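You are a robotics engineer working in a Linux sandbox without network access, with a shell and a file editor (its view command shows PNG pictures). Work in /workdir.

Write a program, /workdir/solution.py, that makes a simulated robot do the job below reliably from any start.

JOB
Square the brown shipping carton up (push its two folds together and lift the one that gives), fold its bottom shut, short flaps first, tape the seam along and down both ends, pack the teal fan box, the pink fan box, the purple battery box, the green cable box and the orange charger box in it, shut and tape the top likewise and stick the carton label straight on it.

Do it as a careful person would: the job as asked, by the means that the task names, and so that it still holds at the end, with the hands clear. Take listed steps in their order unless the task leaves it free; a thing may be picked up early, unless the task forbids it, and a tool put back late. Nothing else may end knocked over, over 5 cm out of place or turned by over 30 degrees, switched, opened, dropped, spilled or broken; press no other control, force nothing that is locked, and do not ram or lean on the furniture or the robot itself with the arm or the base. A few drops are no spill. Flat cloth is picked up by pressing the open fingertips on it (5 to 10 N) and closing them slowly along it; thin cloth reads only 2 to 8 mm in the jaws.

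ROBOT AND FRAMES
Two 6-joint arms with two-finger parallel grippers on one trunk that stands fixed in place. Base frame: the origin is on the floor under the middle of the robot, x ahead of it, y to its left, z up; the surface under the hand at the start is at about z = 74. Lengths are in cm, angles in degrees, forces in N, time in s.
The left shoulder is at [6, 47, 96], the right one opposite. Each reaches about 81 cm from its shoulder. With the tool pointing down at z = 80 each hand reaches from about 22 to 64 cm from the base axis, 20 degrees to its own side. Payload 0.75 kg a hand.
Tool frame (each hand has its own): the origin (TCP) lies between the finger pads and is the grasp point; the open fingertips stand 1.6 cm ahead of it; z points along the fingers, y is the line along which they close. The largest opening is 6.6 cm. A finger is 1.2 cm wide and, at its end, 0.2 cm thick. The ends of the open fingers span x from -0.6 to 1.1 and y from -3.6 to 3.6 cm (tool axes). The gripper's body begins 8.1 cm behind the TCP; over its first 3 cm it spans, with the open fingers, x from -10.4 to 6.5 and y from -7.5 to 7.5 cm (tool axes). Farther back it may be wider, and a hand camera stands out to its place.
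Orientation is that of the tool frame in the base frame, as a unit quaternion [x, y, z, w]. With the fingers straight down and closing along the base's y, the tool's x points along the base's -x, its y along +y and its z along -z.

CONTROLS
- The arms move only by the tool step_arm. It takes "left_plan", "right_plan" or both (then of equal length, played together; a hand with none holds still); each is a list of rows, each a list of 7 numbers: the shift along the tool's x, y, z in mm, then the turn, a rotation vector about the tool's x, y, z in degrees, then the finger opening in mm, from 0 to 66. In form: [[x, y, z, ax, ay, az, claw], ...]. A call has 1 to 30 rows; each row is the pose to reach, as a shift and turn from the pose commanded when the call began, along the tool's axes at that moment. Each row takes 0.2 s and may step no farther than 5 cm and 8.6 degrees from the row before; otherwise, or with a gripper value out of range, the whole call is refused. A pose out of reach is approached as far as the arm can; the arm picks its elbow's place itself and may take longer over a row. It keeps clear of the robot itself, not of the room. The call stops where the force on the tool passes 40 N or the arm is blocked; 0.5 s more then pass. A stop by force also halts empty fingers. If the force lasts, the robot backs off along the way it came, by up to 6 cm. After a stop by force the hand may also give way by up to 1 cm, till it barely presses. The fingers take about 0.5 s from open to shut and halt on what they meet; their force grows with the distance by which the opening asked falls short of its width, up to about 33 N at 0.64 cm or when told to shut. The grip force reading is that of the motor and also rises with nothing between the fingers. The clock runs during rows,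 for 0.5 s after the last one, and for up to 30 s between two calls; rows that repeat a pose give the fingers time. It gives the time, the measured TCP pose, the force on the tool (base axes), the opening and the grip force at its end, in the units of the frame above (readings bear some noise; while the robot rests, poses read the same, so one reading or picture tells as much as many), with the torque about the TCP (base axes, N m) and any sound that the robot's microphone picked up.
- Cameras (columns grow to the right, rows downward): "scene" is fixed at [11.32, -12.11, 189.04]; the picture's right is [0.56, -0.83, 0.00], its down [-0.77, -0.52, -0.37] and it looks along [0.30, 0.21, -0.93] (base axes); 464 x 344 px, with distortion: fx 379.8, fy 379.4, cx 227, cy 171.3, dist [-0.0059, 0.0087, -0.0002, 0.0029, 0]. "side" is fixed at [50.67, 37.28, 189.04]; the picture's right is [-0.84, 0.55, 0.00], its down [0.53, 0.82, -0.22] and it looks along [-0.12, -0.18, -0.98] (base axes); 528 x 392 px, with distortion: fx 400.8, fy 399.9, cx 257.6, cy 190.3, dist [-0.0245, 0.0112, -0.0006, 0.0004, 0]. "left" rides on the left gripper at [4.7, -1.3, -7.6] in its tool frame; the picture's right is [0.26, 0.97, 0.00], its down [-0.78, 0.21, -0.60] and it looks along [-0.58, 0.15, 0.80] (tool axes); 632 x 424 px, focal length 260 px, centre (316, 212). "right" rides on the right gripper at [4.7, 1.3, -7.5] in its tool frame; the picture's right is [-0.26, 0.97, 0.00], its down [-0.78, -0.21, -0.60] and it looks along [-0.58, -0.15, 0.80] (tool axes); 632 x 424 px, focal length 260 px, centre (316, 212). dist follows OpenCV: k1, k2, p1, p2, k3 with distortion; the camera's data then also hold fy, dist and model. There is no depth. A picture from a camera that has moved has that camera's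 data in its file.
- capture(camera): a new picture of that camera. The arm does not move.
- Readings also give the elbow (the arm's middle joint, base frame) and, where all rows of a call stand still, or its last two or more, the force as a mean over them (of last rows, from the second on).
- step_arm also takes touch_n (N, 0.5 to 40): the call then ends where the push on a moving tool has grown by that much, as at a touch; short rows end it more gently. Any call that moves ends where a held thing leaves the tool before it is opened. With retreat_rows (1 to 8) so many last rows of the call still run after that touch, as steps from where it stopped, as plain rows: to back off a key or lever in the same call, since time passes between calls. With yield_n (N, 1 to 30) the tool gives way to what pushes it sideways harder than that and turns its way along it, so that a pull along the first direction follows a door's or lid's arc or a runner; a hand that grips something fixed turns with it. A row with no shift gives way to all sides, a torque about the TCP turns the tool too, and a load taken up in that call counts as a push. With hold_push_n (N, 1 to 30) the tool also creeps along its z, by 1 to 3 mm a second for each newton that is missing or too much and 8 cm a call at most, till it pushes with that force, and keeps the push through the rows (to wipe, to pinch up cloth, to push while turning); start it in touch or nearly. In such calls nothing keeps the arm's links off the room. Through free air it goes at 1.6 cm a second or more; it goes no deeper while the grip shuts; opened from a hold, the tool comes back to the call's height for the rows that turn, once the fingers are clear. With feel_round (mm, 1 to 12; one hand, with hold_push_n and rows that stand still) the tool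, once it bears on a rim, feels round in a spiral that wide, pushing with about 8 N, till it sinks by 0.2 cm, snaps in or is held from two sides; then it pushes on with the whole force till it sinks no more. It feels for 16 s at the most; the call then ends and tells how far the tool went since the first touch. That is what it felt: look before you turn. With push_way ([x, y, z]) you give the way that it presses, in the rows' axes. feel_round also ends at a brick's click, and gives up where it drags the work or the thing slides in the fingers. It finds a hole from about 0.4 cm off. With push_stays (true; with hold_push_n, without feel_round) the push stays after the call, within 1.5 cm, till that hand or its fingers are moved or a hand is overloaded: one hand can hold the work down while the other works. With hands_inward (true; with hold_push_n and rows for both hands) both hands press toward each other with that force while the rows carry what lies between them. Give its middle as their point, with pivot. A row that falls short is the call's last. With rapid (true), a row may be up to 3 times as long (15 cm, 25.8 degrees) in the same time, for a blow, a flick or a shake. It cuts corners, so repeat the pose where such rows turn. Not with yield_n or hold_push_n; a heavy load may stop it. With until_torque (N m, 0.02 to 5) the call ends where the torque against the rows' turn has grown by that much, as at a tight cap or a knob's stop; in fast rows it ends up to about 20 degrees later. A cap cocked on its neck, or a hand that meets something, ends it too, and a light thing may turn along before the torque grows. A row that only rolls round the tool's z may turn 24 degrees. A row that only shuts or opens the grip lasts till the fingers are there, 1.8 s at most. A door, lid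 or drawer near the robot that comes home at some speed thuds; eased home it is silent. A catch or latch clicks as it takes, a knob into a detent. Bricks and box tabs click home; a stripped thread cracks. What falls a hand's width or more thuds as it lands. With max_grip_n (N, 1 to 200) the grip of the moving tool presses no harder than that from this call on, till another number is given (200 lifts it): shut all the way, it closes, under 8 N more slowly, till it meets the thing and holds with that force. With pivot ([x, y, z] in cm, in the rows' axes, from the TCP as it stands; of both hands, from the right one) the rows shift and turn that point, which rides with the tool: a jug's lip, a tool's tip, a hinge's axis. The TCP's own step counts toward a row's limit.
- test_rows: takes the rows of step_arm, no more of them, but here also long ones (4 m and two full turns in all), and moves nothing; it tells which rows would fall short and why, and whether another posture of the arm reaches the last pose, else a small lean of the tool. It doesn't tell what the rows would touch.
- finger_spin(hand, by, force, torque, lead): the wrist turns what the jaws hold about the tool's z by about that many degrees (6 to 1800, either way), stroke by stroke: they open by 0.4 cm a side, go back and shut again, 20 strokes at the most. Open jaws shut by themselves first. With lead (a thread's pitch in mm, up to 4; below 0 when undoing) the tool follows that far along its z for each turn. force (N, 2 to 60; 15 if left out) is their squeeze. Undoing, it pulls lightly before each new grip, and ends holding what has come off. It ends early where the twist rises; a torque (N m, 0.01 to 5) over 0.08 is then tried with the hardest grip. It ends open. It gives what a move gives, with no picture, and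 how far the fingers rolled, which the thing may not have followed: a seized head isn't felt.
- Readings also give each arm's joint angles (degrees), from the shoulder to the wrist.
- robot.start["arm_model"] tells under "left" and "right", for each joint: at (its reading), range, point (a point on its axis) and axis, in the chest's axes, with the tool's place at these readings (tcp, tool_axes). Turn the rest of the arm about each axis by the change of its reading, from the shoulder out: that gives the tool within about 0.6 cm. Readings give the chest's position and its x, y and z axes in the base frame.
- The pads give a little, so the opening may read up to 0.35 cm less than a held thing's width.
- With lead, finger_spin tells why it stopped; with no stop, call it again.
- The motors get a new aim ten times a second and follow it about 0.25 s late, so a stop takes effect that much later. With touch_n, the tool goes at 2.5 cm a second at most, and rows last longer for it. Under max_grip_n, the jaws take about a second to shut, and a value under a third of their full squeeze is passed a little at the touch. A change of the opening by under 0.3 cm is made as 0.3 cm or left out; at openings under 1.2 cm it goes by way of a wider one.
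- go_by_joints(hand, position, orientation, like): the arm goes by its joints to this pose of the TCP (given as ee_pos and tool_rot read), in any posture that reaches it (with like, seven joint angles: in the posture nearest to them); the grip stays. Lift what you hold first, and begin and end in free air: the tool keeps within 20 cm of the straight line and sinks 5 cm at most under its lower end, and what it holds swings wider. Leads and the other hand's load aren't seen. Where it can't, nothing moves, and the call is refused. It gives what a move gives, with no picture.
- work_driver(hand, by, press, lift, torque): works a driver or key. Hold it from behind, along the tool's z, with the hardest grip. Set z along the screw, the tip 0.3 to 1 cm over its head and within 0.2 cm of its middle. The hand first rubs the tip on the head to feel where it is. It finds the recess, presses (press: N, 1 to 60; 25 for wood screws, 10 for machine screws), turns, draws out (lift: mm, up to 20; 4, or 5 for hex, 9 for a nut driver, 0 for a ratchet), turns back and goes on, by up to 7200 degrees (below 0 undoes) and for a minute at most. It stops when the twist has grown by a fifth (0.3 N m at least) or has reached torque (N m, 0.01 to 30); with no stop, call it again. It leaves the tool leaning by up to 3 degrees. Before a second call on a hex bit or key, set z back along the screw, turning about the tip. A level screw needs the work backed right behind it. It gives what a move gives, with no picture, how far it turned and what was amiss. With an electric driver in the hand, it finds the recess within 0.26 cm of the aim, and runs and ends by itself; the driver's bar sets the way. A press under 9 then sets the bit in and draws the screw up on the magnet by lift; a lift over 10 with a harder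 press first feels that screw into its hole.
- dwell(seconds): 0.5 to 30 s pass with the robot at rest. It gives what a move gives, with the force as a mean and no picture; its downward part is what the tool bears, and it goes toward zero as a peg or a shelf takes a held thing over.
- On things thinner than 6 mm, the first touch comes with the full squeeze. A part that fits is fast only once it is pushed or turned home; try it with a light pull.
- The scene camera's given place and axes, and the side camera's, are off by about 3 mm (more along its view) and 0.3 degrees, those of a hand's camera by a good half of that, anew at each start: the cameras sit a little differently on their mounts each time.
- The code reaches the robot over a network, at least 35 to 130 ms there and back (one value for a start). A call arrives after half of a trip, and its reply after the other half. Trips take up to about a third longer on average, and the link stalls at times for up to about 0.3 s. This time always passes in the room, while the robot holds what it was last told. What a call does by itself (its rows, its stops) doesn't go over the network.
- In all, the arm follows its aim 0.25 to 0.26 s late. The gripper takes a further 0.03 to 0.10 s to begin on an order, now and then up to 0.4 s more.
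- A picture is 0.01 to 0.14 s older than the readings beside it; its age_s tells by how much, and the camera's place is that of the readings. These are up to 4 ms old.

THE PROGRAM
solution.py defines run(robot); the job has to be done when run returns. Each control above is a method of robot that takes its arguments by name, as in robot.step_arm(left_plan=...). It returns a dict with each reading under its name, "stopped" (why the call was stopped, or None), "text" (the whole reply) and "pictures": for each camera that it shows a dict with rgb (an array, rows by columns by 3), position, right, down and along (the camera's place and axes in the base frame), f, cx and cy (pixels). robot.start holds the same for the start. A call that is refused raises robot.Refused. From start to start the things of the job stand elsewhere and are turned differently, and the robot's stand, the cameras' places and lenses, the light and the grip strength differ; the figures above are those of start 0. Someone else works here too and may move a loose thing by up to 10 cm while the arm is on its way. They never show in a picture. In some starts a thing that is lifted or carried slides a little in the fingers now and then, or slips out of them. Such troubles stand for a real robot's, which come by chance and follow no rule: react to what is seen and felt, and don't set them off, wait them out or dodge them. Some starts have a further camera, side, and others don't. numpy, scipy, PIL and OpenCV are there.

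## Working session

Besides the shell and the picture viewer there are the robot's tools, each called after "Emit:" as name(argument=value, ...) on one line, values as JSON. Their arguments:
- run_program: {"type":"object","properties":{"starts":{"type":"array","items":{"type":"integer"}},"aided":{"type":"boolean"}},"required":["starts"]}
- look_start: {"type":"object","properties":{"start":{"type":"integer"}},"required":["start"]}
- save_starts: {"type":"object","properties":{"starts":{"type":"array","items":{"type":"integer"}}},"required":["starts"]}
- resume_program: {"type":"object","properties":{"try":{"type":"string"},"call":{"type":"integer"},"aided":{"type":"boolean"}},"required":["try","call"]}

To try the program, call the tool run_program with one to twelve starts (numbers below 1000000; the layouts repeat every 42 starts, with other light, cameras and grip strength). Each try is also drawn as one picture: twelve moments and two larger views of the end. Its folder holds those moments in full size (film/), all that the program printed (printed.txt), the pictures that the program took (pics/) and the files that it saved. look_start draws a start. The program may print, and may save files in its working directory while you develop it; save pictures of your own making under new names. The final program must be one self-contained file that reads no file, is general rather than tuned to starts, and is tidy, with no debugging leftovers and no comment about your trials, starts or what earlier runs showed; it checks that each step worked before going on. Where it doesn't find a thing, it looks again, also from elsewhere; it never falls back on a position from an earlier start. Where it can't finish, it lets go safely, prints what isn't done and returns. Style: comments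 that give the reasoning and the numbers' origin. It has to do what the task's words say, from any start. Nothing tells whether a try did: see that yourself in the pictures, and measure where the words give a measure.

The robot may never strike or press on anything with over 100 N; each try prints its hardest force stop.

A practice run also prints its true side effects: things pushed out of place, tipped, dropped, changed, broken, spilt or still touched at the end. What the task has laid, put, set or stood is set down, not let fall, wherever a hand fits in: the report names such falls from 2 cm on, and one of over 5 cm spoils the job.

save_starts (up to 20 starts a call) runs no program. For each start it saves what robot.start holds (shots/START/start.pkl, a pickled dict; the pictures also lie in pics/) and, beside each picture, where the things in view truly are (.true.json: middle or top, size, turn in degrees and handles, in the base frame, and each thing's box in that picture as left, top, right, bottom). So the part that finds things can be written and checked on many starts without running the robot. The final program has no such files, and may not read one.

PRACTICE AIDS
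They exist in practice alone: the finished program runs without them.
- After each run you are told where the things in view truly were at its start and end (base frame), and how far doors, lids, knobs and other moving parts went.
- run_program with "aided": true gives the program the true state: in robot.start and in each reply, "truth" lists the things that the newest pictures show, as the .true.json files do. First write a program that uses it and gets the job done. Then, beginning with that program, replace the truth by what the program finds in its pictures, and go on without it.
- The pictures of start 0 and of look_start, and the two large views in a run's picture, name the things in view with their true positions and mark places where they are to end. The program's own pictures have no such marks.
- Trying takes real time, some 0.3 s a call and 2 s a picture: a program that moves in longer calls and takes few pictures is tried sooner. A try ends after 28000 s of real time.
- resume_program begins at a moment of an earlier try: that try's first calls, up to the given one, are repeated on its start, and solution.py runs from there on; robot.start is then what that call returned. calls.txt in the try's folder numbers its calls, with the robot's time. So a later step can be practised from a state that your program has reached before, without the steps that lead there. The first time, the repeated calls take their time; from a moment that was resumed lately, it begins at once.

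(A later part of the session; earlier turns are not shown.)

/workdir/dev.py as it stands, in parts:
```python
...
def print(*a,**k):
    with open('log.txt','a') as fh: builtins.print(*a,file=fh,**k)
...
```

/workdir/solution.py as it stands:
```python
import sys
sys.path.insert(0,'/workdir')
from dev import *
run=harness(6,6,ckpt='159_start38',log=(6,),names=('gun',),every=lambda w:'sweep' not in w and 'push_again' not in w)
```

Emit:
resume_program(try="159_start38", call=175, aided=true)

```text
start 38: the program ran to its end; ended at 496 s after 127 calls; force stops 0; side effects: none; picture: runs/161_start38/film.png
truly, at the start (base frame, cm): brown shipping carton middle [44.0, 14.0, 74.2], turned -90.0 degrees; teal fan box middle [60.5, 31.4, 77.3], turned 9.0 degrees; brown shipping carton inside top [39.5, 14.0, 83.3], turned -90.0 degrees; pink fan box middle [54.0, 49.9, 77.3], turned -24.0 degrees; purple battery box middle [36.0, 32.2, 75.2], turned 0.0 degrees; green cable box middle [36.0, 39.2, 75.2], turned -3.0 degrees; orange charger box middle [32.7, 46.4, 75.7], turned -88.0 degrees; carton label middle [54.5, -39.0, 81.5], turned -90.0 degrees; brown shipping carton back bottom flap middle [34.4, -4.0, 75.2], turned to 0.0 degrees (shut 90.0, open 0.0); brown shipping carton right bottom flap middle [34.8, -7.5, 74.5], turned to -0.0 degrees (shut 90.0, open 0.0); brown shipping carton back wall middle [44.0, -4.0, 75.2], turned to 178.0 degrees (shut 90.0, open 0.0); brown shipping carton right wall middle [44.0, -7.5, 74.5], turned to 2.0 degrees (shut 90.0, open 0.0); brown shipping carton front bottom flap middle [34.4, 14.0, 74.2], turned to 0.0 degrees (shut 90.0, open 0.0); brown shipping carton left bottom flap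 middle [34.8, 17.5, 74.9], turned to 0.0 degrees (shut 90.0, open 0.0); brown shipping carton back top flap middle [53.6, -4.0, 75.2], turned to 0.0 degrees (shut 90.0, open 0.0); brown shipping carton left wall middle [44.0, 17.5, 74.9], turned to 2.0 degrees (shut 90.0, open 0.0)
truly, at the end (base frame, cm): brown shipping carton middle [41.4, 3.6, 88.2], turned 88.0 degrees; teal fan box middle [60.5, 31.7, 77.3], turned 7.0 degrees; brown shipping carton inside top [32.1, 3.9, 92.4], turned 88.0 degrees; pink fan box middle [54.0, 49.9, 77.3], turned -24.0 degrees; purple battery box middle [36.0, 32.2, 75.2], turned 0.0 degrees; green cable box middle [36.0, 39.2, 75.2], turned -3.0 degrees; orange charger box middle [32.7, 46.4, 75.7], turned -88.0 degrees; carton label middle [54.5, -39.0, 81.5], turned -90.0 degrees; brown shipping carton right bottom flap middle [32.4, 12.0, 92.6], turned to 89.7 degrees (shut 90.0, open 0.0); brown shipping carton right wall middle [32.6, 16.6, 88.0], turned to 90.0 degrees (shut 90.0, open 0.0); brown shipping carton back bottom flap middle [27.5, 4.0, 93.0], turned to 88.8 degrees (shut 90.0, open 0.0); brown shipping carton front bottom flap middle [36.7, 3.8, 93.1], turned to 89.9 degrees (shut 90.0, open 0.0); brown shipping carton left bottom flap middle [31.8, -4.2, 92.6], turned to 89.7 degrees (shut 90.0, open 0.0); brown shipping carton back wall middle [23.0, 4.2, 87.7], turned to 90.0 degrees (shut 90.0, open 0.0); brown shipping carton left wall middle [31.8, -8.8, 87.9], turned to 90.0 degrees (shut 90.0, open 0.0); brown shipping carton front top flap middle [41.6, 3.6, 78.5], turned to 0.6 degrees (shut 90.0, open 0.0)
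truly, parts that move: brown shipping carton back bottom flap turns from 90 (shut) to 0 (open) degrees: 0 at the start, -1.5 to 90.3 on the way, 88.8 at the end; brown shipping carton right bottom flap turns from 90 (shut) to 0 (open) degrees: -0 at the start, -2.5 to 111.5 on the way, 89.7 at the end; brown shipping carton back wall turns from 90 (shut) to 0 (open) degrees: 178 at the start, 46.3 to 178 on the way, 90 at the end; brown shipping carton right wall turns from 90 (shut) to 0 (open) degrees: 2 at the start, 2 to 133.7 on the way, 90 at the end; brown shipping carton front bottom flap turns from 90 (shut) to 0 (open) degrees: 0 at the start, 0 to 90.3 on the way, 89.9 at the end; brown shipping carton left bottom flap turns from 90 (shut) to 0 (open) degrees: 0 at the start, -0.4 to 109.9 on the way, 89.7 at the end; brown shipping carton back top flap turns from 90 (shut) to 0 (open) degrees: 0 at the start, -0.8 to 1 on the way, 0.5 at the end; brown shipping carton left wall turns from 90 (shut) to 0 (open) degrees: 2 at the start, 2 to 133.7 on the way, 90 at the end
```

```bash
cd /workdir; cut -c1-230 runs/161_start38/log.txt | sed 's/btf90\|ftf90\|ltf90\|rtf90//g; s/roller[^ ]* [^ ]* [^ ]*//' | head -70
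```

```text
resumed, hands off by 0.07 C[41.6 3.6 88.3]89/91
taped 7.0 [55 32 32 29 29 29 29 30 29  3  0  0  0 -1  0  0  3  0  0  0  1  0  1  0]
#179 hold_down:1782 L e[0.0 -0.2 -0.1] F[1 -1 2] o6.6 | C[41.6 3.6 88.3]89/91 btf1
#180 hold_down:1783 L e[0.2 0.4 -0.3] F[-0 1 14] o6.6 | C[41.5 3.8 88.1]89/91 btf1
#181 approach:998 R e[-0.0 -0.0 0.3] F[1 1 2] o5.6 | C[41.5 3.8 88.1]89/91 gun[45.1 -26.1 76.9]11/0 
approach tape gun [ 45.2 -25.6  10.4] [ 45.3 -25.4  11.6]
#184 take_gun:1576 R e[-0.2 0.1 0.2] F[0 0 1] o5.6 | C[41.5 3.8 88.1]89/91 gun[45.1 -26.1 76.9]11/0 
#185 take_gun:1577 R e[-0.3 0.1 0.1] F[-0 -0 5] o2.2 | C[41.5 3.8 88.1]89/91 gun[45.1 -26.0 76.9]10/0 
#186 take_gun:1584 R e[-0.4 -0.1 -1.3] F[-1 -2 -4] o2.2 | C[41.5 3.8 88.1]89/91 gun[48.1 -25.4 86.8]11/48 
#187 take_gun:1586 R p[47.4 -26.7 105.1] e[0.3 0.1 0.7] F[-6 -3 -6] o2.2 | C[41.5 3.8 88.1]89/91 gun[46.6 -26.0 94.9]-117/92 
   ! 188 {'heard': 'thud', 'stopped in row 8 (right hand)': 'the held thing left the tool; the commanded pose is now the '} [('31.9 17.1 93.8', '0 -1 0'), ('35.1 -28.5 115.6', '-2 -1 -3')]
#188 aim_gun:1720 R p[36.0 -26.9 113.9] e[0.0 0.0 0.0] F[-2 -1 -3] o0.0 | C[41.4 3.8 88.1]88/91 btf1
While taping, the arm was stopped: stopped in row 8 (right hand): the held thing left the tool; the commanded pose is now the measured one.
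#190 return_gun:1693 R p[36.0 -26.9 113.9] e[0.0 0.0 0.0] F[-1 -1 -2] o5.6 | C[41.4 3.8 88.1]88/91 btf1
#191 lift:897 R e[0.0 -0.2 -0.1] F[5 0 3] o5.6 | C[41.4 3.8 88.1]88/91 btf1
#192 gun_is_back:1676 R e[0.2 0.0 -0.0] F[-0 -0 2] o6.6 | C[41.4 3.8 88.1]88/91 btf1
back None
tumbled [ 18.  -27.   85.    2.7  21.6 -24.1] (3, 0, -15, 90)
#208 fetch_gun:1653 R e[0.3 -0.2 0.1] F[2 3 2] o5.6 | C[41.4 3.8 88.1]89/91 btf1
#209 fetch_gun:1654 R e[0.1 -0.3 0.1] F[-2 -3 1] o5.6 | C[41.4 3.8 88.1]89/91 gun[26.0 -25.3 80.7]2/34 
#210 touch:346 R e[0.0 0.1 -0.1] F[-0 1 2] o5.6 | C[41.4 3.8 88.1]89/91 gun[26.0 -25.3 80.7]2/34 
#212 fetch_gun:1656 R e[0.1 -0.0 -0.2] F[0 2 1] o2.2 | C[41.4 3.8 88.1]89/91 gun[26.4 -25.8 80.9]-4/29 
#213 fetch_gun:1662 R e[-0.2 -0.0 -0.3] F[-4 -3 -0] o2.2 | C[41.4 3.8 88.1]89/91 gun[36.1 -25.2 81.0]-4/29 
   ! 214 {'stopped in row 15 (right hand)': 'the force on the tool changed by as much as was asked; the c'} [('31.9 17.1 93.8', '1 -0 1'), ('30.9 -27.0 77.5', '1 2 3')]
#214 touch:346 R e[0.0 0.0 0.0] F[1 2 3] o2.2 | C[41.4 3.7 88.1]89/91 gun[36.7 -24.7 77.5]1/12 
   ! 215 {'stopped in row 2 (right hand)': 'the force on the tool changed by as much as was asked; the c'} [('31.9 17.1 93.8', '-0 0 0'), ('30.9 -27.0 77.5', '-1 -0 1')]
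#215 touch:346 R e[0.0 0.0 0.0] F[-1 -0 1] o2.2 | C[41.4 3.7 88.1]89/91 gun[36.7 -24.7 77.5]1/12 
#217 return_gun:1693 R e[0.0 -0.0 0.0] F[0 -1 -0] o5.6 | C[41.4 3.7 88.1]89/91 gun[36.8 -25.4 76.9]2/0 
#218 lift:897 R e[-0.4 0.0 -0.4] F[1 1 -3] o5.6 | C[41.4 3.7 88.2]89/91
#219 gun_is_back:1676 R e[-0.2 -0.1 -0.1] F[-4 -2 -1] o6.6 | C[41.4 3.7 88.2]89/91 btf1
back None
tumbled [ 28.2 -27.   76.9   2.2   0.9   2.6] (-0.5, 0, 0, 90)
#235 fetch_gun:1653 R e[-0.0 0.0 0.1] F[4 4 2] o5.6 | C[41.4 3.7 88.1]89/91 btf1
#236 fetch_gun:1654 R e[0.1 -0.0 0.0] F[1 1 2] o5.6 | C[41.4 3.7 88.1]89/91 gun[36.8 -25.4 76.9]2/0 
#237 touch:346 R e[-0.0 0.2 -0.1] F[1 1 1] o5.6 | C[41.4 3.7 88.1]89/91 gun[36.8 -25.4 76.9]2/0 
#239 fetch_gun:1656 R e[-0.0 0.1 -0.2] F[-0 -2 5] o2.2 | C[41.4 3.7 88.1]89/91 gun[36.8 -25.4 76.9]1/0 
#240 fetch_gun:1666 R p[31.1 -26.9 107.3] e[-0.1 -0.0 -0.2] F[0 1 -7] o2.2 | C[41.4 3.7 88.1]89/91 gun[36.3 -25.5 98.2]1/61 
#241 fetch_gun:1667 R p[47.0 -27.3 108.3] e[-0.0 -0.1 -0.1] F[-7 -4 -8] o2.2 | C[41.4 3.7 88.1]89/91 gun[47.5 -26.0 97.8]3/85 
#242 put_gun:1594 R p[47.1 -26.8 104.9] e[0.1 0.3 -0.5] F[9 5 -2] o2.2 | C[41.4 3.7 88.1]89/91 gun[47.5 -25.6 94.3]-2/86 
#243 put_gun:1595 R p[42.0 -27.8 96.7] e[0.1 0.3 0.8] F[-0 0 2] o2.2 | C[41.4 3.7 88.1]89/91 gun[47.5 -25.4 88.0]10/58 
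#244 put_gun:1597 R e[-0.1 0.1 0.3] F[-4 -2 0] o2.2 | C[41.4 3.7 88.1]89/91 gun[45.4 -26.0 80.4]10/15 
#245 put_gun:1601 R e[-0.1 0.1 0.1] F[-5 -2 0] o2.2 | C[41.4 3.7 88.1]89/91 gun[45.6 -26.0 78.5]10/7 
#246 touch:346 R e[-0.1 0.1 0.4] F[-6 -3 7] o2.2 | C[41.4 3.7 88.1]89/91 bbf89 gun[45.9 -26.0 76.9]10/0 
#248 put_gun:1603 R e[0.1 0.2 0.3] F[-3 -1 1] o5.6 | C[41.4 3.7 88.1]89/91 bbf89 gun[46.0 -26.0 76.9]10/0 
#249 put_gun:1604 R e[-0.0 -0.0 0.1] F[0 0 -3] o5.6 | C[41.4 3.7 88.1]89/91 bbf89 gun[46.0 -26.0 76.9]10/0 
#250 return_gun:1693 R e[0.0 -0.0 0.2] F[0 1 -3] o5.6 | C[41.4 3.7 88.1]89/91 bbf89 gun[46.0 -26.0 76.9]10/0 
#251 lift:897 R e[0.0 -0.2 -0.1] F[-0 0 -3] o5.6 | C[41.4 3.7 88.1]89/91 bbf89 btf1
#252 gun_is_back:1676 R e[-0.1 0.3 0.1] F[-3 -3 -2] o6.6 | C[41.4 3.7 88.1]89/91 bbf89 btf1
back (array([0.9, 0.2, 0. ]), np.float64(0.42093039256803877))
taped 6.800000000000001 [71 72 40 36 34 30 31 30 27  0  0 -1  0 -1  0  0 -1  1  0 -1  0  0  0  1]
#258 release:1788 L e[0.0 0.1 -0.3] F[-1 -0 -2] o6.6 | C[41.4 3.7 88.2]89/91 bbf89
#259 hold_down:1782 L e[-0.3 0.0 -0.2] F[-3 2 -0] o6.6 | C[41.4 3.7 88.2]89/91 bbf89 btf1
#260 hold_down:1783 L e[0.3 0.3 -0.4] F[-1 1 12] o6.6 | C[41.4 3.7 88.1]89/91 bbf89 btf1
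#261 approach:998 R e[0.0 -0.0 -0.0] F[1 0 2] o5.6 | C[41.4 3.7 88.1]89/91 bbf89 gun[46.0 -26.0 76.9]10/0 
approach tape gun [ 45.2 -25.6  10.4] [ 46.1 -25.2  10.7]
#263 take_gun:1576 R e[0.1 0.1 -0.1] F[-3 -1 2] o5.6 | C[41.4 3.7 88.1]89/91 bbf89 gun[46.0 -26.0 76.9]10/0 
#264 take_gun:1577 R e[0.2 0.1 -0.1] F[-4 -2 4] o2.2 | C[41.4 3.7 88.1]89/91 bbf89 gun[46.0 -25.9 76.9]9/0 
#265 take_gun:1584 R e[-0.3 -0.1 -1.0] F[-3 -2 -5] o2.2 | C[41.4 3.7 88.1]89/91 bbf89 gun[48.6 -25.5 87.2]9/52 
#266 take_gun:1586 R p[47.9 -26.9 105.1] e[-0.1 -0.2 0.7] F[-7 -3 -8] o2.2 | C[41.4 3.7 88.1]89/91 bbf89 gun[46.7 -25.9 95.5]-161/94 
#267 aim_gun:1720 R p[31.5 -15.7 98.8] e[0.0 0.0 0.4] F[4 0 -2] o2.2 | C[41.4 3.7 88.1]89/91 bbf89 gun[29.8 -20.3 111.6]96/94 
#268 aim_gun:1722 R p[31.3 11.4 97.1] e[-0.6 0.2 -0.4] F[-3 -4 -6] o2.2 | C[41.4 3.7 88.1]89/91 bbf89 gun[30.1 5.8 109.6]97/94 
aim [-2.4  0.6  0.2  0.2] [ 2.2  2.3 -5.3]
#273 aim_gun:1722 R p[31.6 11.4 97.7] e[-0.2 0.2 0.2] F[4 5 -0] o2.2 | C[41.4 3.7 88.1]89/91 bbf89 gun[31.5 5.7 110.2]87/89 
aim [0.3 0.6 0.2 0.2] [5.7 6.5 0.1]
#276 roll:1746 R p[31.7 12.2 97.2] e[-0.2 -0.1 0.7] F[1 -0 -1] o2.2 | C[41.4 3.7 88.1]89/91 bbf89 gun[31.4 6.3 109.7]87/89 
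   ! 277 {'heard': 'rip'}
#277 roll:1746 R p[31.5 7.8 93.7] e[0.5 -0.4 0.0] F[2 4 6] o2.3 | C[41.4 3.7 88.1]89/91 bbf89 gun[31.3 2.6 107.3]86/87 
   ! 278 {'heard': 'rip, rip, rip'}
#278 roll:1746 R p[31.0 -11.0 93.4] e[0.3 -0.8 -0.3] F[3 0 4] o2.3 | C[41.4 3.7 88.1]89/91 bbf89 gun[30.5 -18.1 106.0]86/87 
#279 roll:1746 R p[32.1 -13.1 94.7] e[0.6 -0.7 -0.2] F[0 1 -2] o2.3 | C[41.4 3.7 88.1]89/91 bbf89 gun[31.3 -21.8 104.6]86/89 
```

```bash
cd /workdir; cat src/5_carton.py; sed -n 1,24p src/2_eyes.py; sed -n 157,300p src/2_eyes.py; cat build.sh
```

```text
# ---------------------------------------------------------------------------------------------
# Squaring, turning and tumbling the carton
# ---------------------------------------------------------------------------------------------

FLAT_HALF = 21.4  # from the flat carton's middle to a fold


def finger(side):
    """The end of one open finger, in the tool's axes."""
    return vec(0, side * OPEN / 2, 1.6)


class Handler(Bench):

    def make_room(self, margin):
        """Slides the flat carton under two fingertips to where the hands fit in beside its folds."""
        hands = np.array([(x, side * (FLAT_HALF + out), z) for x in (-1.8, 0, 1.8) for side, out, z in (
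            (1, 1.4, 0), (1, 3.4, 3), (1, 5.6, 6.4), (1, 8.5, 6.4), (1, 11.3, 6), (-1, 1.4, 0), (-1, 3.6, 5.6))])
        rim = np.array([(x, y, 0.5) for x in np.linspace(-14.2, 14.2, 13) for y in np.linspace(-FLAT_HALF, FLAT_HALF, 19)
                        if abs(x) > 14 or abs(y) > 21 or abs(y) > 11 and abs(x) < 1])

        def cost(place):
            effort = 0.3 * place.distance(now) + 0.02 * abs(place.yaw - now.yaw) + (4 + 3 * attempt) * (place != now)
            reach = max(place.x - 45, 0) + max(place.y - 13, 0) + 2 * max(self.near + 11 - place.x, 0)
            # The flaps that rise must pass the edge of the robot's base plate.
            under = 18.3 - min(place(-14.2, y)[0] for y in (-FLAT_HALF, 14))
            return effort + reach + 0.5 * max(abs(place.yaw) - 7, 0) + 50 * max(under, 0)

        def tip(arm, place, height, push=0 * Z):
            return arm.reaching(Way(place(0, 13 * arm.side, height), DOWN, 0, push))

        for attempt in range(3):
            now = self.carton
            places = [Place(now.x + dx, now.y + dy, now.yaw * share) for dx in range(-12, 9)
                      for dy in np.arange(-9, 9.1, 0.5) for share in (0, 0.25, 0.5, 0.75, 1)]
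            # The hands may also take the folds a little off their middle.
            choices = {aside: self.roomiest(places, np.r_[hands + aside * X, rim], margin, cost)
                       for aside in (0, -1.5, -3, 2)}
            self.aside = min(choices, key=lambda aside: choices[aside][0] + abs(aside))
            goal = choices[self.aside][1]
            print('roomiest', np.round(list(vars(goal).values()), 1), self.aside, round(choices[self.aside][0], 1))
            if goal.distance(now) < 1 and abs(goal.yaw - now.yaw) < 3:
                return
            self.move({arm: tip(arm, now, 12) for arm in self.both}, swing=True)
            self.move({arm: tip(arm, now, 3) for arm in self.both})
            # The table's friction, about half the push, is added along the way.
            drag = {arm: 2.5 * unit(tip(arm, goal, 0).point - tip(arm, now, 0).point) - 5 * Z for arm in self.both}
            self.move({arm: [tip(arm, now, 1, -5 * Z), tip(arm, goal, 1, drag[arm]), tip(arm, goal, 1),
                             tip(arm, goal, 4), tip(arm, goal, 12)] for arm in self.both}, step=1)
            self.carton = goal
            self.find_carton(FLAT_CARTON, *self.both, spread=(6, 6, 15))

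    def on_edge(self, floor, angle, push=(0, 0), off=(0, 0)):
        """The open right hand astride the tube's upper edge: one pad beside it, one fingertip on top.

        `floor` is the wall that lies on the table; `push` and `off` are inward and upward.
        """
        tilt = np.interp(angle, (10, 30), (18, 24))
        depth = OPEN * sin(tilt)
        return Way(floor(*upper_edge(-1, angle) + (self.aside, off[0] + depth * sin(tilt), off[1] - depth)),
                   floor.axes @ rot(X, tilt) @ DOWN, OPEN, floor.axes @ vec(0, *push), finger(-1))

    def at_fold(self, floor, angle, push, off=0.0, height=0.0):
        """The left fingers as a stop at the fold that stays down, leaning clear of the rising wall."""
        return Way(floor(self.aside, LONG - 0.1 + off, self.level[self.left] + height + np.interp(angle, (10, 40), (0, 0.5))),
                   floor.axes @ rot(X, -max(19, angle - 50)) @ DOWN, 0, floor.axes @ vec(0, -push, -push / 8))

    def prise(self, force, ledge):
        """Pushes the folds together and lifts the right one; tells whether the carton gave.

        Flat, it is close to a dead centre: it opens only if the long walls take the push, so the
        left fingers lean until their tip meets the lower layer and the right ones bear on the upper.
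        """
        # A leaning fingertip digs in if it slides on the table, so the carton is pushed the last bit up to it.
        gap = 0.7
        floor = self.carton.moved(0, FLAT_HALF - LONG + BOARD + gap)

        def station(arm, angle, push, off=0.0, height=0.0, down=0.0):
            if arm is self.left:
                way = replace(self.at_fold(floor, angle, push, off, height), at=TIP - 0.5 * X,
                              axes=floor.axes @ rot(X, -max(9, 0.25 * angle)) @ DOWN @ rot(Z, 90))
            else:
                way = Way(floor(*upper_edge(-1, angle) + (self.aside, 0.3 - off, self.level[arm] + height - 1.3)),
                          floor.axes @ rot(X, 3 + 0.5 * angle) @ DOWN, 0, floor.axes @ Y * push)
            return replace(way, push=way.push - down * Z)

        def go(*stations, **how):
            self.move({arm: [station(arm, *numbers) for numbers in stations] for arm in self.both}, **how)

        def apart(distance):
            print('apart', np.linalg.norm(self.left.here().point - self.right.here().point))
            return abs(np.linalg.norm(self.left.here().point - self.right.here().point) - distance) < 1.3

        self.level, beside = dict.fromkeys(self.both, 0.0), {self.left: 0, self.right: gap + 1}
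        # The hands come down over the carton; on their way out they nudge aside what stands too close to it.
        go((2, 0, -3, 12), swing=True)
        go((2, 0, -3, 2.4))
        go((2, 0, 2.8, 2.2), step=1.5, touching=True)
        self.move({arm: station(arm, 2, 0, off, 2) for arm, off in beside.items()})
        for arm, off in beside.items():
            self.level[arm] = self.arms.touch(arm, station(arm, 2, 0, off, -2), 6, step=0.25) - 2
        # A stop shifts the arms' aim; that is made good in free air before the tips are pressed down.
        for height, down in ((0.7, 0), (0, 4)):
            self.move({arm: station(arm, 2, 0, off, height, down) for arm, off in beside.items()}, step=0.4)
        print('level', np.round(list(self.level.values()), 2))
        if max(self.level.values()) < ledge:  # else a hand has come down on something
            self.move({self.right: station(self.right, 2, 6, 0, 0, 4)}, step=0.4, hold=1)
            go((2, 10, 0, 0, 4), hold=1)
        if max(self.level.values()) < ledge and apart(2 * FLAT_HALF):
            go((2, force, 0, 0, 2), (8, force), step=0.5, hold=2)
            if apart(2 * FLAT_HALF):
                go((12, 18), (17, 14), (25, 10), (45, 6), step=0.8)
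                # Opened to 45 degrees, the folds are 2.8 cm closer than those of a carton lifted flat.
                if apart(2 * FLAT_HALF - 2.8):
                    go((52, 5), step=1.5, hold=4)  # it keeps 11 degrees of that
                    go((45, 2), (30, 0), (15, 0, 1.3), step=1.5, touching=True)
                    self.move({self.right: self.right.way.shifted(7 * Z)})
                    self.carton = floor
                    return True
                go((25, 6), (2, 6), step=1.5)
        self.move({arm: [station(arm, 2, 0, off + 0.3, height) for height in (0.5, 12)] for arm, off in beside.items()},
                  step=1.5)
        return False

    def open_up(self, sagged):
        """Raises the tube against the left fingers, sliding it along to give them room, and holds it."""
        floor = self.carton
        for height, swing in ((9, True), (2, False), (0.1, False)):
            self.move({self.left: self.at_fold(floor, sagged, 0, 0.8, height),
                       self.right: self.on_edge(floor, sagged, off=(-1, height))}, step=2, swing=swing, touching=height < 1)
        slide = np.clip(floor.y - 3, 0, 16.5)
        stations = [(floor.moved(0, np.interp(angle, (max(sagged, 25), 80), (0, -slide))), angle, 5)
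                    for angle in np.linspace(sagged, 80, 6)]
        self.move({self.left: [self.at_fold(*station) for station in stations],
                   self.right: [self.on_edge(at, angle, (push, 0), (0, 0.3)) for at, angle, push in stations]},
                  step=1, turn=4)
        self.carton = stations[-1][0]
        self.move({self.right: self.on_edge(self.carton, 80, (3, -8))})
        aside = self.at_fold(self.carton, 80, 0, 3, 3)
        self.move({self.left: [self.at_fold(self.carton, 80, 0, 1.5, 1.5), aside, aside.shifted(19 * Z)]})

    def overbend(self, start):
        """The left fingertips lean the tube over to the folds' limit of 135 degrees and let the card set.

        Held there for some seconds, it springs back by just the 45 degrees to square.
        """
        def on_top(angle, push=0.0, height=0.0):
            point = self.carton(*upper_edge(1, angle) + (0, -5, height))
            return self.left.reaching(Way(point, self.carton.axes @ DOWN, 0, -push * Z))

        self.move({self.left: on_top(start, 0, 4)}, swing=True)
        self.move({self.left: on_top(start, 7)}, step=1)
        if self.right.way.push.any():  # short of upright, the fingertips' own push would fold it flat again
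            self.move({self.left: [on_top(a, 7) for a in (90, 100)],
                       self.right: [self.on_edge(self.carton, a, (2, -6)) for a in (90, 100)]}, step=1)
            start = 100
            self.move({self.right: [self.on_edge(self.carton, start, off=off) for off in ((-1, 1), (-5, 7))]})
        self.move({self.left: [on_top(a, np.interp(a, (100, 125), (7, 2))) for a in np.linspace(start, 137, 8)]}, step=1)
        self.arms.wait(6)
        self.move({self.left: [*(on_top(a, 2) for a in np.linspace(135, 93, 6)), on_top(93, 0, 1), on_top(93, 0, 6)]}, step=1)

    def find_tube(self):
        self.withdraw(*self.both)
        views = self.views(*self.both)
        fits = [fit(views, CARD, tube, (*vars(self.carton).values(), angle), (8, 10, 15, 30)) for angle in (20, 55, 90)]
        best = max(fits, key=lambda numbers: cover(views, CARD, tube(*numbers)) * (numbers[3] < 140))
        numbers = fit(views, CARD, tube, best, (2, 2, 5, 10))
        self.carton, self.angle = Place(*numbers[:3]), numbers[3]
        print('tube', np.round(numbers, 1))
        if self.angle < 6:  # flat, whose place is its middle
            self.carton, self.angle = self.carton.moved(0, (BOARD - WIDE) * cos(self.angle)), None

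    def open_flat(self):
        for margin, force, ledge in ((0.5, 22, 0.35), (1, 26, 0.45), (1.5, 28, 0.6)):
            self.find_carton(FLAT_CARTON, *self.both)
            self.make_room(margin)
            if self.prise(force, ledge):
                self.angle = 11
                return
        raise Trouble("the flat carton does not open")

    def square(self):
        for _ in range(5):
            if self.angle is not None:
                self.find_tube()
            if self.angle is None:
                self.open_flat()
            if abs(self.angle - 90) < 9:
                return
            if self.angle < 65:
                self.open_up(self.angle)
            self.overbend(80 if self.angle < 65 else self.angle)
        raise Trouble("the carton does not stay square")

    def on_flap_edge(self, arm, place, foot, pitch, height, claw, back=0.0, angle=90):
        """A hand at the short flap that faces the robot while the carton lies; at a pitch of 90 it stands.

        `foot` is how far the carton reaches from its walls' middle to the end that it will stand on.
        The hands are nearly level and high on the flaps: so they pass over the robot's base plate
        at first, and are still within reach at the end.
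        """
        frame, skew = place.axes @ rot(Y, pitch), rot(X, angle - 90)
        middle = place(0, 0, WIDE * cos(pitch) + foot * sin(pitch) + height)
        point = vec(2.6 - WALL / 2 - FLAP - back, arm.side * (LONG - BOARD / 2), -WIDE) + skew @ Z * (WIDE + 6.9)
        return Way(middle + frame @ point, frame @ skew @ pointing(0, self.dip + 2 * back), claw, at=TCP)

    def choose_dip(self):
        """The flattest grip on the lying carton's flaps at which the hands' cameras clear the base plate."""
        for self.dip in range(3, 16, 2):
            ways = {arm: self.on_flap_edge(arm, self.carton, 0, 0, -0.3, 0, 0, self.angle) for arm in self.both}
            if all(arm.solve(way) is not None and clearance(*arm.forward(arm.asked(way)), BASE) > 0.3
                   for arm, way in ways.items()):
                return

    def choose_spot(self, nearest, foot):
        """Where the standing carton is worked on: well on the table, in reach and with room to turn it."""
        def cost(place):
            beyond = any(arm.solve(self.on_flap_edge(arm, place, foot, 90, 0.5, 0), spare=2) is None for arm in self.both)
            return 0.3 * abs(place.y - 4) + 0.4 * place.x + 6 * max(self.near + 10.2 - place.x, 0) + 100 * beyond

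        places = [Place(x, y) for x in np.arange(nearest, 45, 0.5) for y in np.arange(-4, 14, 0.5)]
        _, self.spot = self.roomiest(places, np.r_[disc(16.2, (0, 0, 0.5)), disc(17.5, (0, 0, 6))], 0.5, cost)

    def stand_up(self, foot):
        """Pinches the short flaps of the lying carton and stands it on the spot."""
        start = self.carton

        def go(*stations, **how):
            self.move({arm: [self.on_flap_edge(arm, place, foot, *rest) for place, *rest in stations]
                       for arm in self.both}, **how)

        go((start, 0, 8, 5, 6, self.angle), swing=True)
        go((start, 0, 0, 5, 6, self.angle))
        go((start, 0, 0, 5, 0, self.angle), step=1.5)
        self.arms.grip(0, *self.both)
        if not all(0.1 < arm.opening < 0.5 for arm in self.both):
            raise Trouble("the fingers missed the carton's flaps")
        go(*((start.toward(self.spot, pitch / 90), pitch, np.interp(pitch, (75, 90), (1.5, 0.4)), 0)
             for pitch in range(0, 91, 10)), step=2, turn=6)
        go((self.spot, 90, -0.3, 0), step=0.4, hold=2, touching=True)
        self.arms.grip(4, *self.both)
        self.move({arm: [replace(arm.way.shifted(vec(-4, 0, 0.5)), axes=pointing(0, 80)),
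                         replace(arm.way.shifted(vec(-6, 0, 6)), axes=pointing(0, 65))] for arm in self.both}, step=2)
        self.carton, self.angle = self.spot, 90

    def stands_on_head(self):
        """Whether the standing carton's outline fits better than the lying one's; updates the place."""
        self.withdraw(*self.both)
        views, standing = self.views(*self.both), HEADSTAND.refine(self.views(*self.both), self.spot, (6, 6, 15))
        if standing is None:
            return False
        lying = tube(*fit(views, CARD, tube, (self.carton.x, self.carton.y, self.carton.yaw, 90), (8, 6, 15, 10)))
< truncated lines 255-267 >
...+ FLAP)
        if not self.stands_on_head():
            raise Trouble("the carton does not stand")

    def lay_over(self, tipped):
        """Lays the carton on its side, taped end away from the robot; its end walls now bear a squeeze.

        The hands hold it toward its near side, so that they end above the things beside it, but with
        the outer fingertip 2 cm inside the wall's edge. `tipped` is 0 if it stands, 90 if it lies askew.
        """
        start, goal = self.carton.moved((FLAP - BOARD) / 2 * sin(tipped)), self.spot.moved(1)

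        def station(arm, share, height, out=0.0, push=0.0):
            place, pitch = start.toward(goal, min(2.25 * share, 1)), tipped + (90 - tipped) * share
            frame, outward = place.axes @ rot(Y, pitch), place.axes @ Y * arm.side
            middle = place(0, 0, (WALL / 2 + FLAP) * cos(pitch) + WIDE * sin(pitch) + height)
            return Way(middle + frame @ vec(-4.3, 0, -1) + outward * (LONG + out),
                       place.axes @ rot(X, 6 * arm.side) @ rot(Y, 0.95 * pitch + 18) @ pointing(-90 * arm.side, 0),
                       6.3, -push * outward, vec(0, 0, 1.6))

        def go(*stations, **how):
            self.move({arm: [station(arm, *numbers) for numbers in stations] for arm in self.both}, **how)

        go((0, 8, 4), swing=True)
        go((0, 0, 3))
        go((0, 0, 0), (0, 0, 0, 18), step=0.8, hold=1)
        go((0, 3, 0, 18), step=1.2)
        go(*((share, 3, 0, 18) for share in np.linspace(1 / 9, 1, 5)), step=2)
        go((1, 0, 0, 18), step=0.8, hold=1)
        go((1, 0, 0.5), (1, 0, 3), step=1.2)
        go((1, 15, 6))
        self.carton = goal.moved(-FLAP / 2)

    def taped_side(self):
        """Where the taped bottom is, as the tape on the right end wall shows it. All ways have the same outline."""
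        view = self.find_carton(OPEN_CARTON, *self.both, spread=(5, 3, 10))[-1]
        patch = np.array([[(x, -LONG, z) for x in (-1, 0, 1)] for z in (5.5, 6.5, 7.5)])
        tans = {side: view.sample(view.tan, self.carton(0, 0, WIDE) + patch @ (self.carton.axes @ rot(Y, pitch)).T).mean()
                for side, pitch in (("up", 0), ("far", 90), ("down", 180))}
        print('side', tans)
        return max(tans, key=tans.get)

    def turn_upright(self):
        self.dip = 3
        self.choose_spot(38.5, WALL / 2 + BOARD)
        if self.taped_side() == "up":
            self.lay_over(0)
        if self.taped_side() == "far" and (abs(self.carton.yaw) > 6 or self.carton.x < self.spot.x - 6.5):
            self.lay_over(90)
        if self.taped_side() == "far":
            self.carton = self.carton.moved((FLAP - BOARD) / 2)
            self.choose_dip()
            self.stand_up(WALL / 2 + BOARD)
        if self.taped_side() != "down":
            raise Trouble("the carton does not stand on its bottom")

    def twist_to(self, goal, top, wall):
        """Turns the shut carton between open fingertips, the left ones on the wall that faces `wall`.

        They slide on the card, so only their push turns it; packed, it needs them toward opposite corners.
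        """
        start = self.carton
        squeeze, aside, dip = (12, 0, 58) if self.boxes else (15, 2.5 * np.clip((goal.yaw - start.yaw) / 20, -1, 1), 65)

        def on_wall(arm, place, out, height=0.0, push=0.0):
            azimuth = place.yaw + wall + (0 if arm is self.left else 180)
            normal, along, _ = rot(Z, azimuth).T
            point = place(0, 0, top - 2.5 + height) + normal * ((LONG if wall % 180 else WIDE) + out) - along * aside
            return arm.reaching(Way(point, pointing(azimuth + 180, dip), OPEN, -push * normal))

        def go(*stations, **how):
            self.move({arm: [on_wall(arm, *station) for station in stations] for arm in self.both}, **how)

        go((start, 2, 7), swing=True)
        go((start, 2.5, 4.5), (start, 2))
        self.carton = start.toward(goal, 0.5)
        # It is slid to the spot first, as its corners need the room there.
        go((start, 0, 0, squeeze), *((replace(goal, yaw=yaw), 0, 0, squeeze) for yaw in np.linspace(start.yaw, goal.yaw, 10)),
           step=1.3)
        self.carton = goal
        go((goal, 1.2), (goal, 2, 4), (goal, 2, 7))

    def push_out(self, top):
        """It turns about where its weight lies and so creeps toward the robot; both hands push it back."""
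        def station(arm, x, height=0.0):
            return Way(vec(x - WIDE, self.carton.y + 9 * arm.side, TABLE + top - 3 + height), pointing(0, 72), OPEN)

        near, far = self.carton.x - 2, self.spot.x + 0.5
        self.move({arm: station(arm, near, 8) for arm in self.both}, swing=True)
        self.move({arm: [station(arm, near), station(arm, far), station(arm, far - 2), station(arm, far - 2, 8)]
                   for arm in self.both}, step=1.2)
        self.carton = replace(self.carton, x=self.spot.x)

    def turn_round(self, top):
        """By 180 degrees, so that the other end faces the right hand, in strokes as long as the wrists allow."""
        for _ in range(8):
            self.find_carton(carton(top), *self.both, spread=(6, 4, 45))
            if abs(self.carton.yaw - 180) > 8 or abs(self.carton.y - self.spot.y) > 4:
                wall = 90 * np.ceil((35 - self.carton.yaw) / 90)
                self.twist_to(replace(self.spot, yaw=min(135 - wall, 180)), top, wall)
            elif self.carton.x < self.spot.x - 3:
                self.push_out(top)
            else:
                self.carton = self.carton.moved(yaw=-180)
                return
        raise Trouble("the carton does not turn")


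# ---------------------------------------------------------------------------------------------
# Seeing
# ---------------------------------------------------------------------------------------------

def block(size, centre=(0, 0, 0)):
    """Points along the edges of a box."""
    grid = np.array(list(itertools.product((-1, -0.5, 0, 0.5, 1), repeat=3)))
    return grid[(np.abs(grid) == 1).sum(1) >= 2] * size / 2 + centre


def disc(radius, centre):
    return np.array([vec(cos(a), sin(a), 0) * radius + centre for a in range(0, 360, 20)])


def line(start, by):
    return np.linspace(start, start + by, 16)


def placed(place, *parts):
    return [place() + part @ place.axes.T for part in parts]


class Eyes:
    """Takes pictures and puts their cameras where they truly are."""

    def __init__(self, robot, arms):
        self.robot, self.arms = robot, arms
        self.white = {name: self.white_of(picture["rgb"]) for name, picture in robot.start["pictures"].items()}
        self.fixed = [name for name in self.white if name not in ("left", "right")]
        self.shift = {name: np.zeros(2) for name in self.fixed}

    @staticmethod
    def white_of(rgb):
        """A camera's white: the brightest of the nearly grey pixels, which are paper or wall."""
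        pixels = rgb.reshape(-1, 3).astype(float)
        grey = pixels[pixels.min(1) > 0.72 * pixels.max(1)]
        low, high = np.percentile(grey.sum(1), [88, 98])
        return grey[(grey.sum(1) >= low) & (grey.sum(1) <= high)].mean(0)

    def picture(self, name):
        return self.robot.capture(camera=name)["pictures"][name]

    def room(self):
        """New views from the fixed cameras."""
        views = [View(self.picture(name), self.white[name]) for name in self.fixed]
        for name, view in zip(self.fixed, views):
            view.centre += self.shift[name]
        return views

    def line_up(self, views, paint, parts):
        """Shifts the fixed cameras' pictures so that they show these parts where the hands see them."""
        for name, view in zip(self.fixed, views):
            def shape(right, down):
                slope = view.axes[:, :2] @ (vec(right, down) / view.focal)
                return [part + np.outer((part - view.position) @ view.axes[:, 2], slope) for part in parts]
            self.shift[name] = np.clip(fit([view], paint, shape, (0, 0), (5, 5)), -8, 8)
            view.centre += self.shift[name]

    def hand(self, arm):
        view = View(self.picture(arm.name), self.white[arm.name])
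        view.position, view.axes = self.true_camera(arm, arm.angles, view, arm.offset, arm.mount)
        return view

    @staticmethod
    def true_camera(arm, angles, view, offset, mount):
        (read, read_axes), (true, true_axes) = arm.forward(angles), arm.forward(angles + offset)
        change = true_axes @ read_axes.T
        return true + change @ (view.position - read) + true_axes @ mount[:3], change @ view.axes @ turned(mount[3:])

    # Postures in which both hand cameras see the leaflet ahead, with the wrists bent so differently
    # that each joint's offset shows.
    CALIBRATION_POSTURES = np.array([[65, -25, 143, -76, 47, 91], [52, 8, 89, -29, 49, 18], [25, -2, 113, 56, 32, -74],
                                     [70, -29, 143, -90, 34, -83], [82, 1, 122, -72, 73, -43]], float)
    # Expected size of the six offsets and of the camera's shift and turn, from the robot's description.
    CALIBRATION_SPREAD = vec(1.5, 0.4, 0.4, 2.5, 2.5, 2.5, 0.17, 0.17, 0.17, 0.17, 0.17, 0.17)

    def calibrate(self):
        """Finds the joints' offsets as those with which the rays to the same specks meet."""
        shots = []
        for posture in self.CALIBRATION_POSTURES:
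            self.arms.move({arm: Way(*arm.forward(posture), OPEN, at=TCP) for arm in self.arms.both},
                           step=4, turn=8, swing=True, hold=1)
            for arm in self.arms.both:
                shots.append((arm, arm.angles, View(self.picture(arm.name), self.white[arm.name])))
        unknowns = self.adjust(shots, *self.match(shots))
        for arm, values in zip(self.arms.both, unknowns.reshape(2, 12)):
            arm.aim, arm.wanted = (q + values[:6] - arm.offset for q in (arm.aim, arm.wanted))
            arm.offset, arm.mount = values[:6], values[6:]
            arm.way = Way(*arm.forward(arm.aim), OPEN, at=TCP)
            self.white[arm.name] = np.median([self.white_of(v.rgb) for a, _, v in shots if a is arm], axis=0)

    @staticmethod
    def match(shots):
        """Specks seen in three or more shots: for each sighting its speck, its shot and its ray's slopes."""
        sift, matcher = cv2.SIFT_create(contrastThreshold=0.02, enable_precise_upscale=True), cv2.BFMatcher()
        slopes, looks = [], []
        for _, _, view in shots:
            points, look = sift.detectAndCompute(cv2.cvtColor(view.rgb, cv2.COLOR_RGB2GRAY), None)
            slopes.append((np.array([p.pt for p in points]) + 0.5 - view.centre) / view.focal)
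            looks.append(np.sqrt(look / look.sum(1, keepdims=True)))
        groups = {}
        for i, j in itertools.combinations(range(len(shots)), 2):
            pairs = np.array([(m.queryIdx, m.trainIdx) for m, second in matcher.knnMatch(looks[i], looks[j], k=2)
                              if m.distance < 0.75 * second.distance]).reshape(-1, 2).astype(int)
            # Specks on the fingers stay put in the picture and tell nothing.
            pairs = pairs[np.linalg.norm(slopes[i][pairs[:, 0]] - slopes[j][pairs[:, 1]], axis=1) > 0.01]
            if len(pairs) < 12:
                continue
            _, agree = cv2.findEssentialMat(slopes[i][pairs[:, 0]], slopes[j][pairs[:, 1]], np.eye(3),
                                            cv2.RANSAC, 0.999, 0.003)
            if agree is not None and agree.sum() >= 12:
                for a, b in pairs[agree.ravel() > 0]:
                    group = groups.get((i, a), frozenset({(i, a)})) | groups.get((j, b), frozenset({(j, b)}))
                    groups.update(dict.fromkeys(group, group))
        tracks = [g for g in set(groups.values()) if 3 <= len(g) == len({shot for shot, _ in g})]
        if len(tracks) < 30:
            raise Trouble("the hand cameras show too little to calibrate the arms by")
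        seen = np.array([(k, shot, *slopes[shot][point]) for k, track in enumerate(tracks) for shot, point in track])
        return seen[:, 0].astype(int), seen[:, 1].astype(int), seen[:, 2:]

    def adjust(self, shots, speck, shot, slopes):
        """Bundle adjustment by Gauss-Newton steps; `width` is the miss (a slope) beyond which a sighting fades."""
        spread = np.tile(self.CALIBRATION_SPREAD, 2)
        unknowns = np.zeros(24)

        def cameras(values):
            own = dict(zip(self.arms.both, values.reshape(2, 12)))
            poses = [self.true_camera(arm, angles, view, own[arm][:6], own[arm][6:]) for arm, angles, view in shots]
            return np.array([p for p, _ in poses])[shot], np.array([a for _, a in poses])[shot]

        def misses(origin, axes, points):
            local = np.einsum("nji,nj->ni", axes, points[speck] - origin)
            depth = np.maximum(local[:, 2:], 3)
            return local[:, :2] / depth - slopes, depth

        def per_speck(values):
            total = np.zeros((speck.max() + 1, *values.shape[1:]))
            np.add.at(total, speck, values)
            return total

        for width in vec(25, 15, 10, 6, 4, 3, 2, 2, 1.5, 1, 1, 1) / 260:
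            origin, axes = cameras(unknowns)
            rays = np.einsum("nij,nj->ni", axes, np.c_[slopes, np.ones(len(slopes))])
            across = np.eye(3) - rays[:, :, None] * rays[:, None, :] / (rays ** 2).sum(1)[:, None, None]
            trust = np.ones(len(rays))
            for _ in range(5):
                weighted = across * (trust + 1e-6)[:, None, None]
                points = np.linalg.solve(per_speck(weighted) + 1e-9 * np.eye(3), per_speck(weighted @ origin[..., None]))[..., 0]
                miss, depth = misses(origin, axes, points)
                trust = (depth[:, 0] > 12) / (1 + (miss ** 2).sum(1) / width ** 2) ** 2
            weight = (np.sqrt(trust * (per_speck(trust)[speck] > 1.5)) / (width / 2))[:, None, None]
            by_point = weight * np.stack([misses(origin, axes, points + 1e-3 * d)[0] - miss for d in np.eye(3)], 2) / 1e-3
            by_unknown = weight * np.stack([misses(*cameras(unknowns + 1e-3 * d), points)[0] - miss
                                            for d in np.eye(24)], 2) / 1e-3
            # The specks' own places are solved for and taken out (Schur complement).
            rest = np.concatenate([by_unknown, weight * miss[..., None]], axis=2)
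            transposed = by_point.transpose(0, 2, 1)
            follow = np.linalg.solve(per_speck(transposed @ by_point) + 1e-6 * np.eye(3), per_speck(transposed @ rest))
            rest = (rest - by_point @ follow[speck]).reshape(-1, 25)
            unknowns -= np.linalg.solve(rest[:, :24].T @ rest[:, :24] + np.diag(spread ** -2),
                                        rest[:, :24].T @ rest[:, 24] + unknowns / spread ** 2)
        if (trust > 0.25).mean() < 0.4:
            raise Trouble("the hand cameras' pictures do not agree with one another")
        return unknowns
#!/bin/bash
cd /workdir; cat src/[0-9]_*.py src/A_*.py > job.py; python3 -c "import job"
```

```bash
cd /workdir; cat > final.sh <<'E'
#!/bin/bash
cd /workdir; ./build.sh && grep -v "^ *print('" job.py > solution.py && python3 -c "import solution" && wc -l solution.py && grep -n "print(" solution.py; awk 'length>125{print FILENAME": "FNR": "length}' solution.py | wc -l
E
chmod +x final.sh; ./final.sh; python3 -m pyflakes solution.py 2>&1 | head; sed -n '/def stands_on_head/,/def lay_over/p' solution.py; grep -n -i "start [0-9]\|trial\|run [0-9]\|earlier\|TODO" solution.py
```

```text
2138 solution.py
1690:                print(f"While putting the tape gun back, {trouble}.")
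1796:                print(f"While taping, {trouble}.")
1958:                print(f"While packing the {colour} box, {trouble}.")
2100:                print(f"While letting go, {trouble}.")
2109:                print(f"While {name}, {trouble}.")
2138:    print("Not done: " + "; ".join(name for name, _ in steps) + "." if steps else "The carton is packed and labelled.")
11
python3.13: No module named pyflakes
    def stands_on_head(self):
        """Whether the standing carton's outline fits better than the lying one's; updates the place."""
        self.withdraw(*self.both)
        views, standing = self.views(*self.both), HEADSTAND.refine(self.views(*self.both), self.spot, (6, 6, 15))
        if standing is None:
            return False
        lying = tube(*fit(views, CARD, tube, (self.carton.x, self.carton.y, self.carton.yaw, 90), (8, 6, 15, 10)))
        if cover(views, CARD, placed(standing, *HEADSTAND.parts)) < cover(views, CARD, lying):
            return False
        self.carton = standing
        return True

    def stand_on_head(self):
        if self.spot and self.stands_on_head():
            return
        self.square()
        self.choose_dip()
        self.choose_spot(34, WALL / 2 + FLAP)
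        self.stand_up(WALL / 2 + FLAP)
        if not self.stands_on_head():
            raise Trouble("the carton does not stand")

    def lay_over(self, tipped):
```

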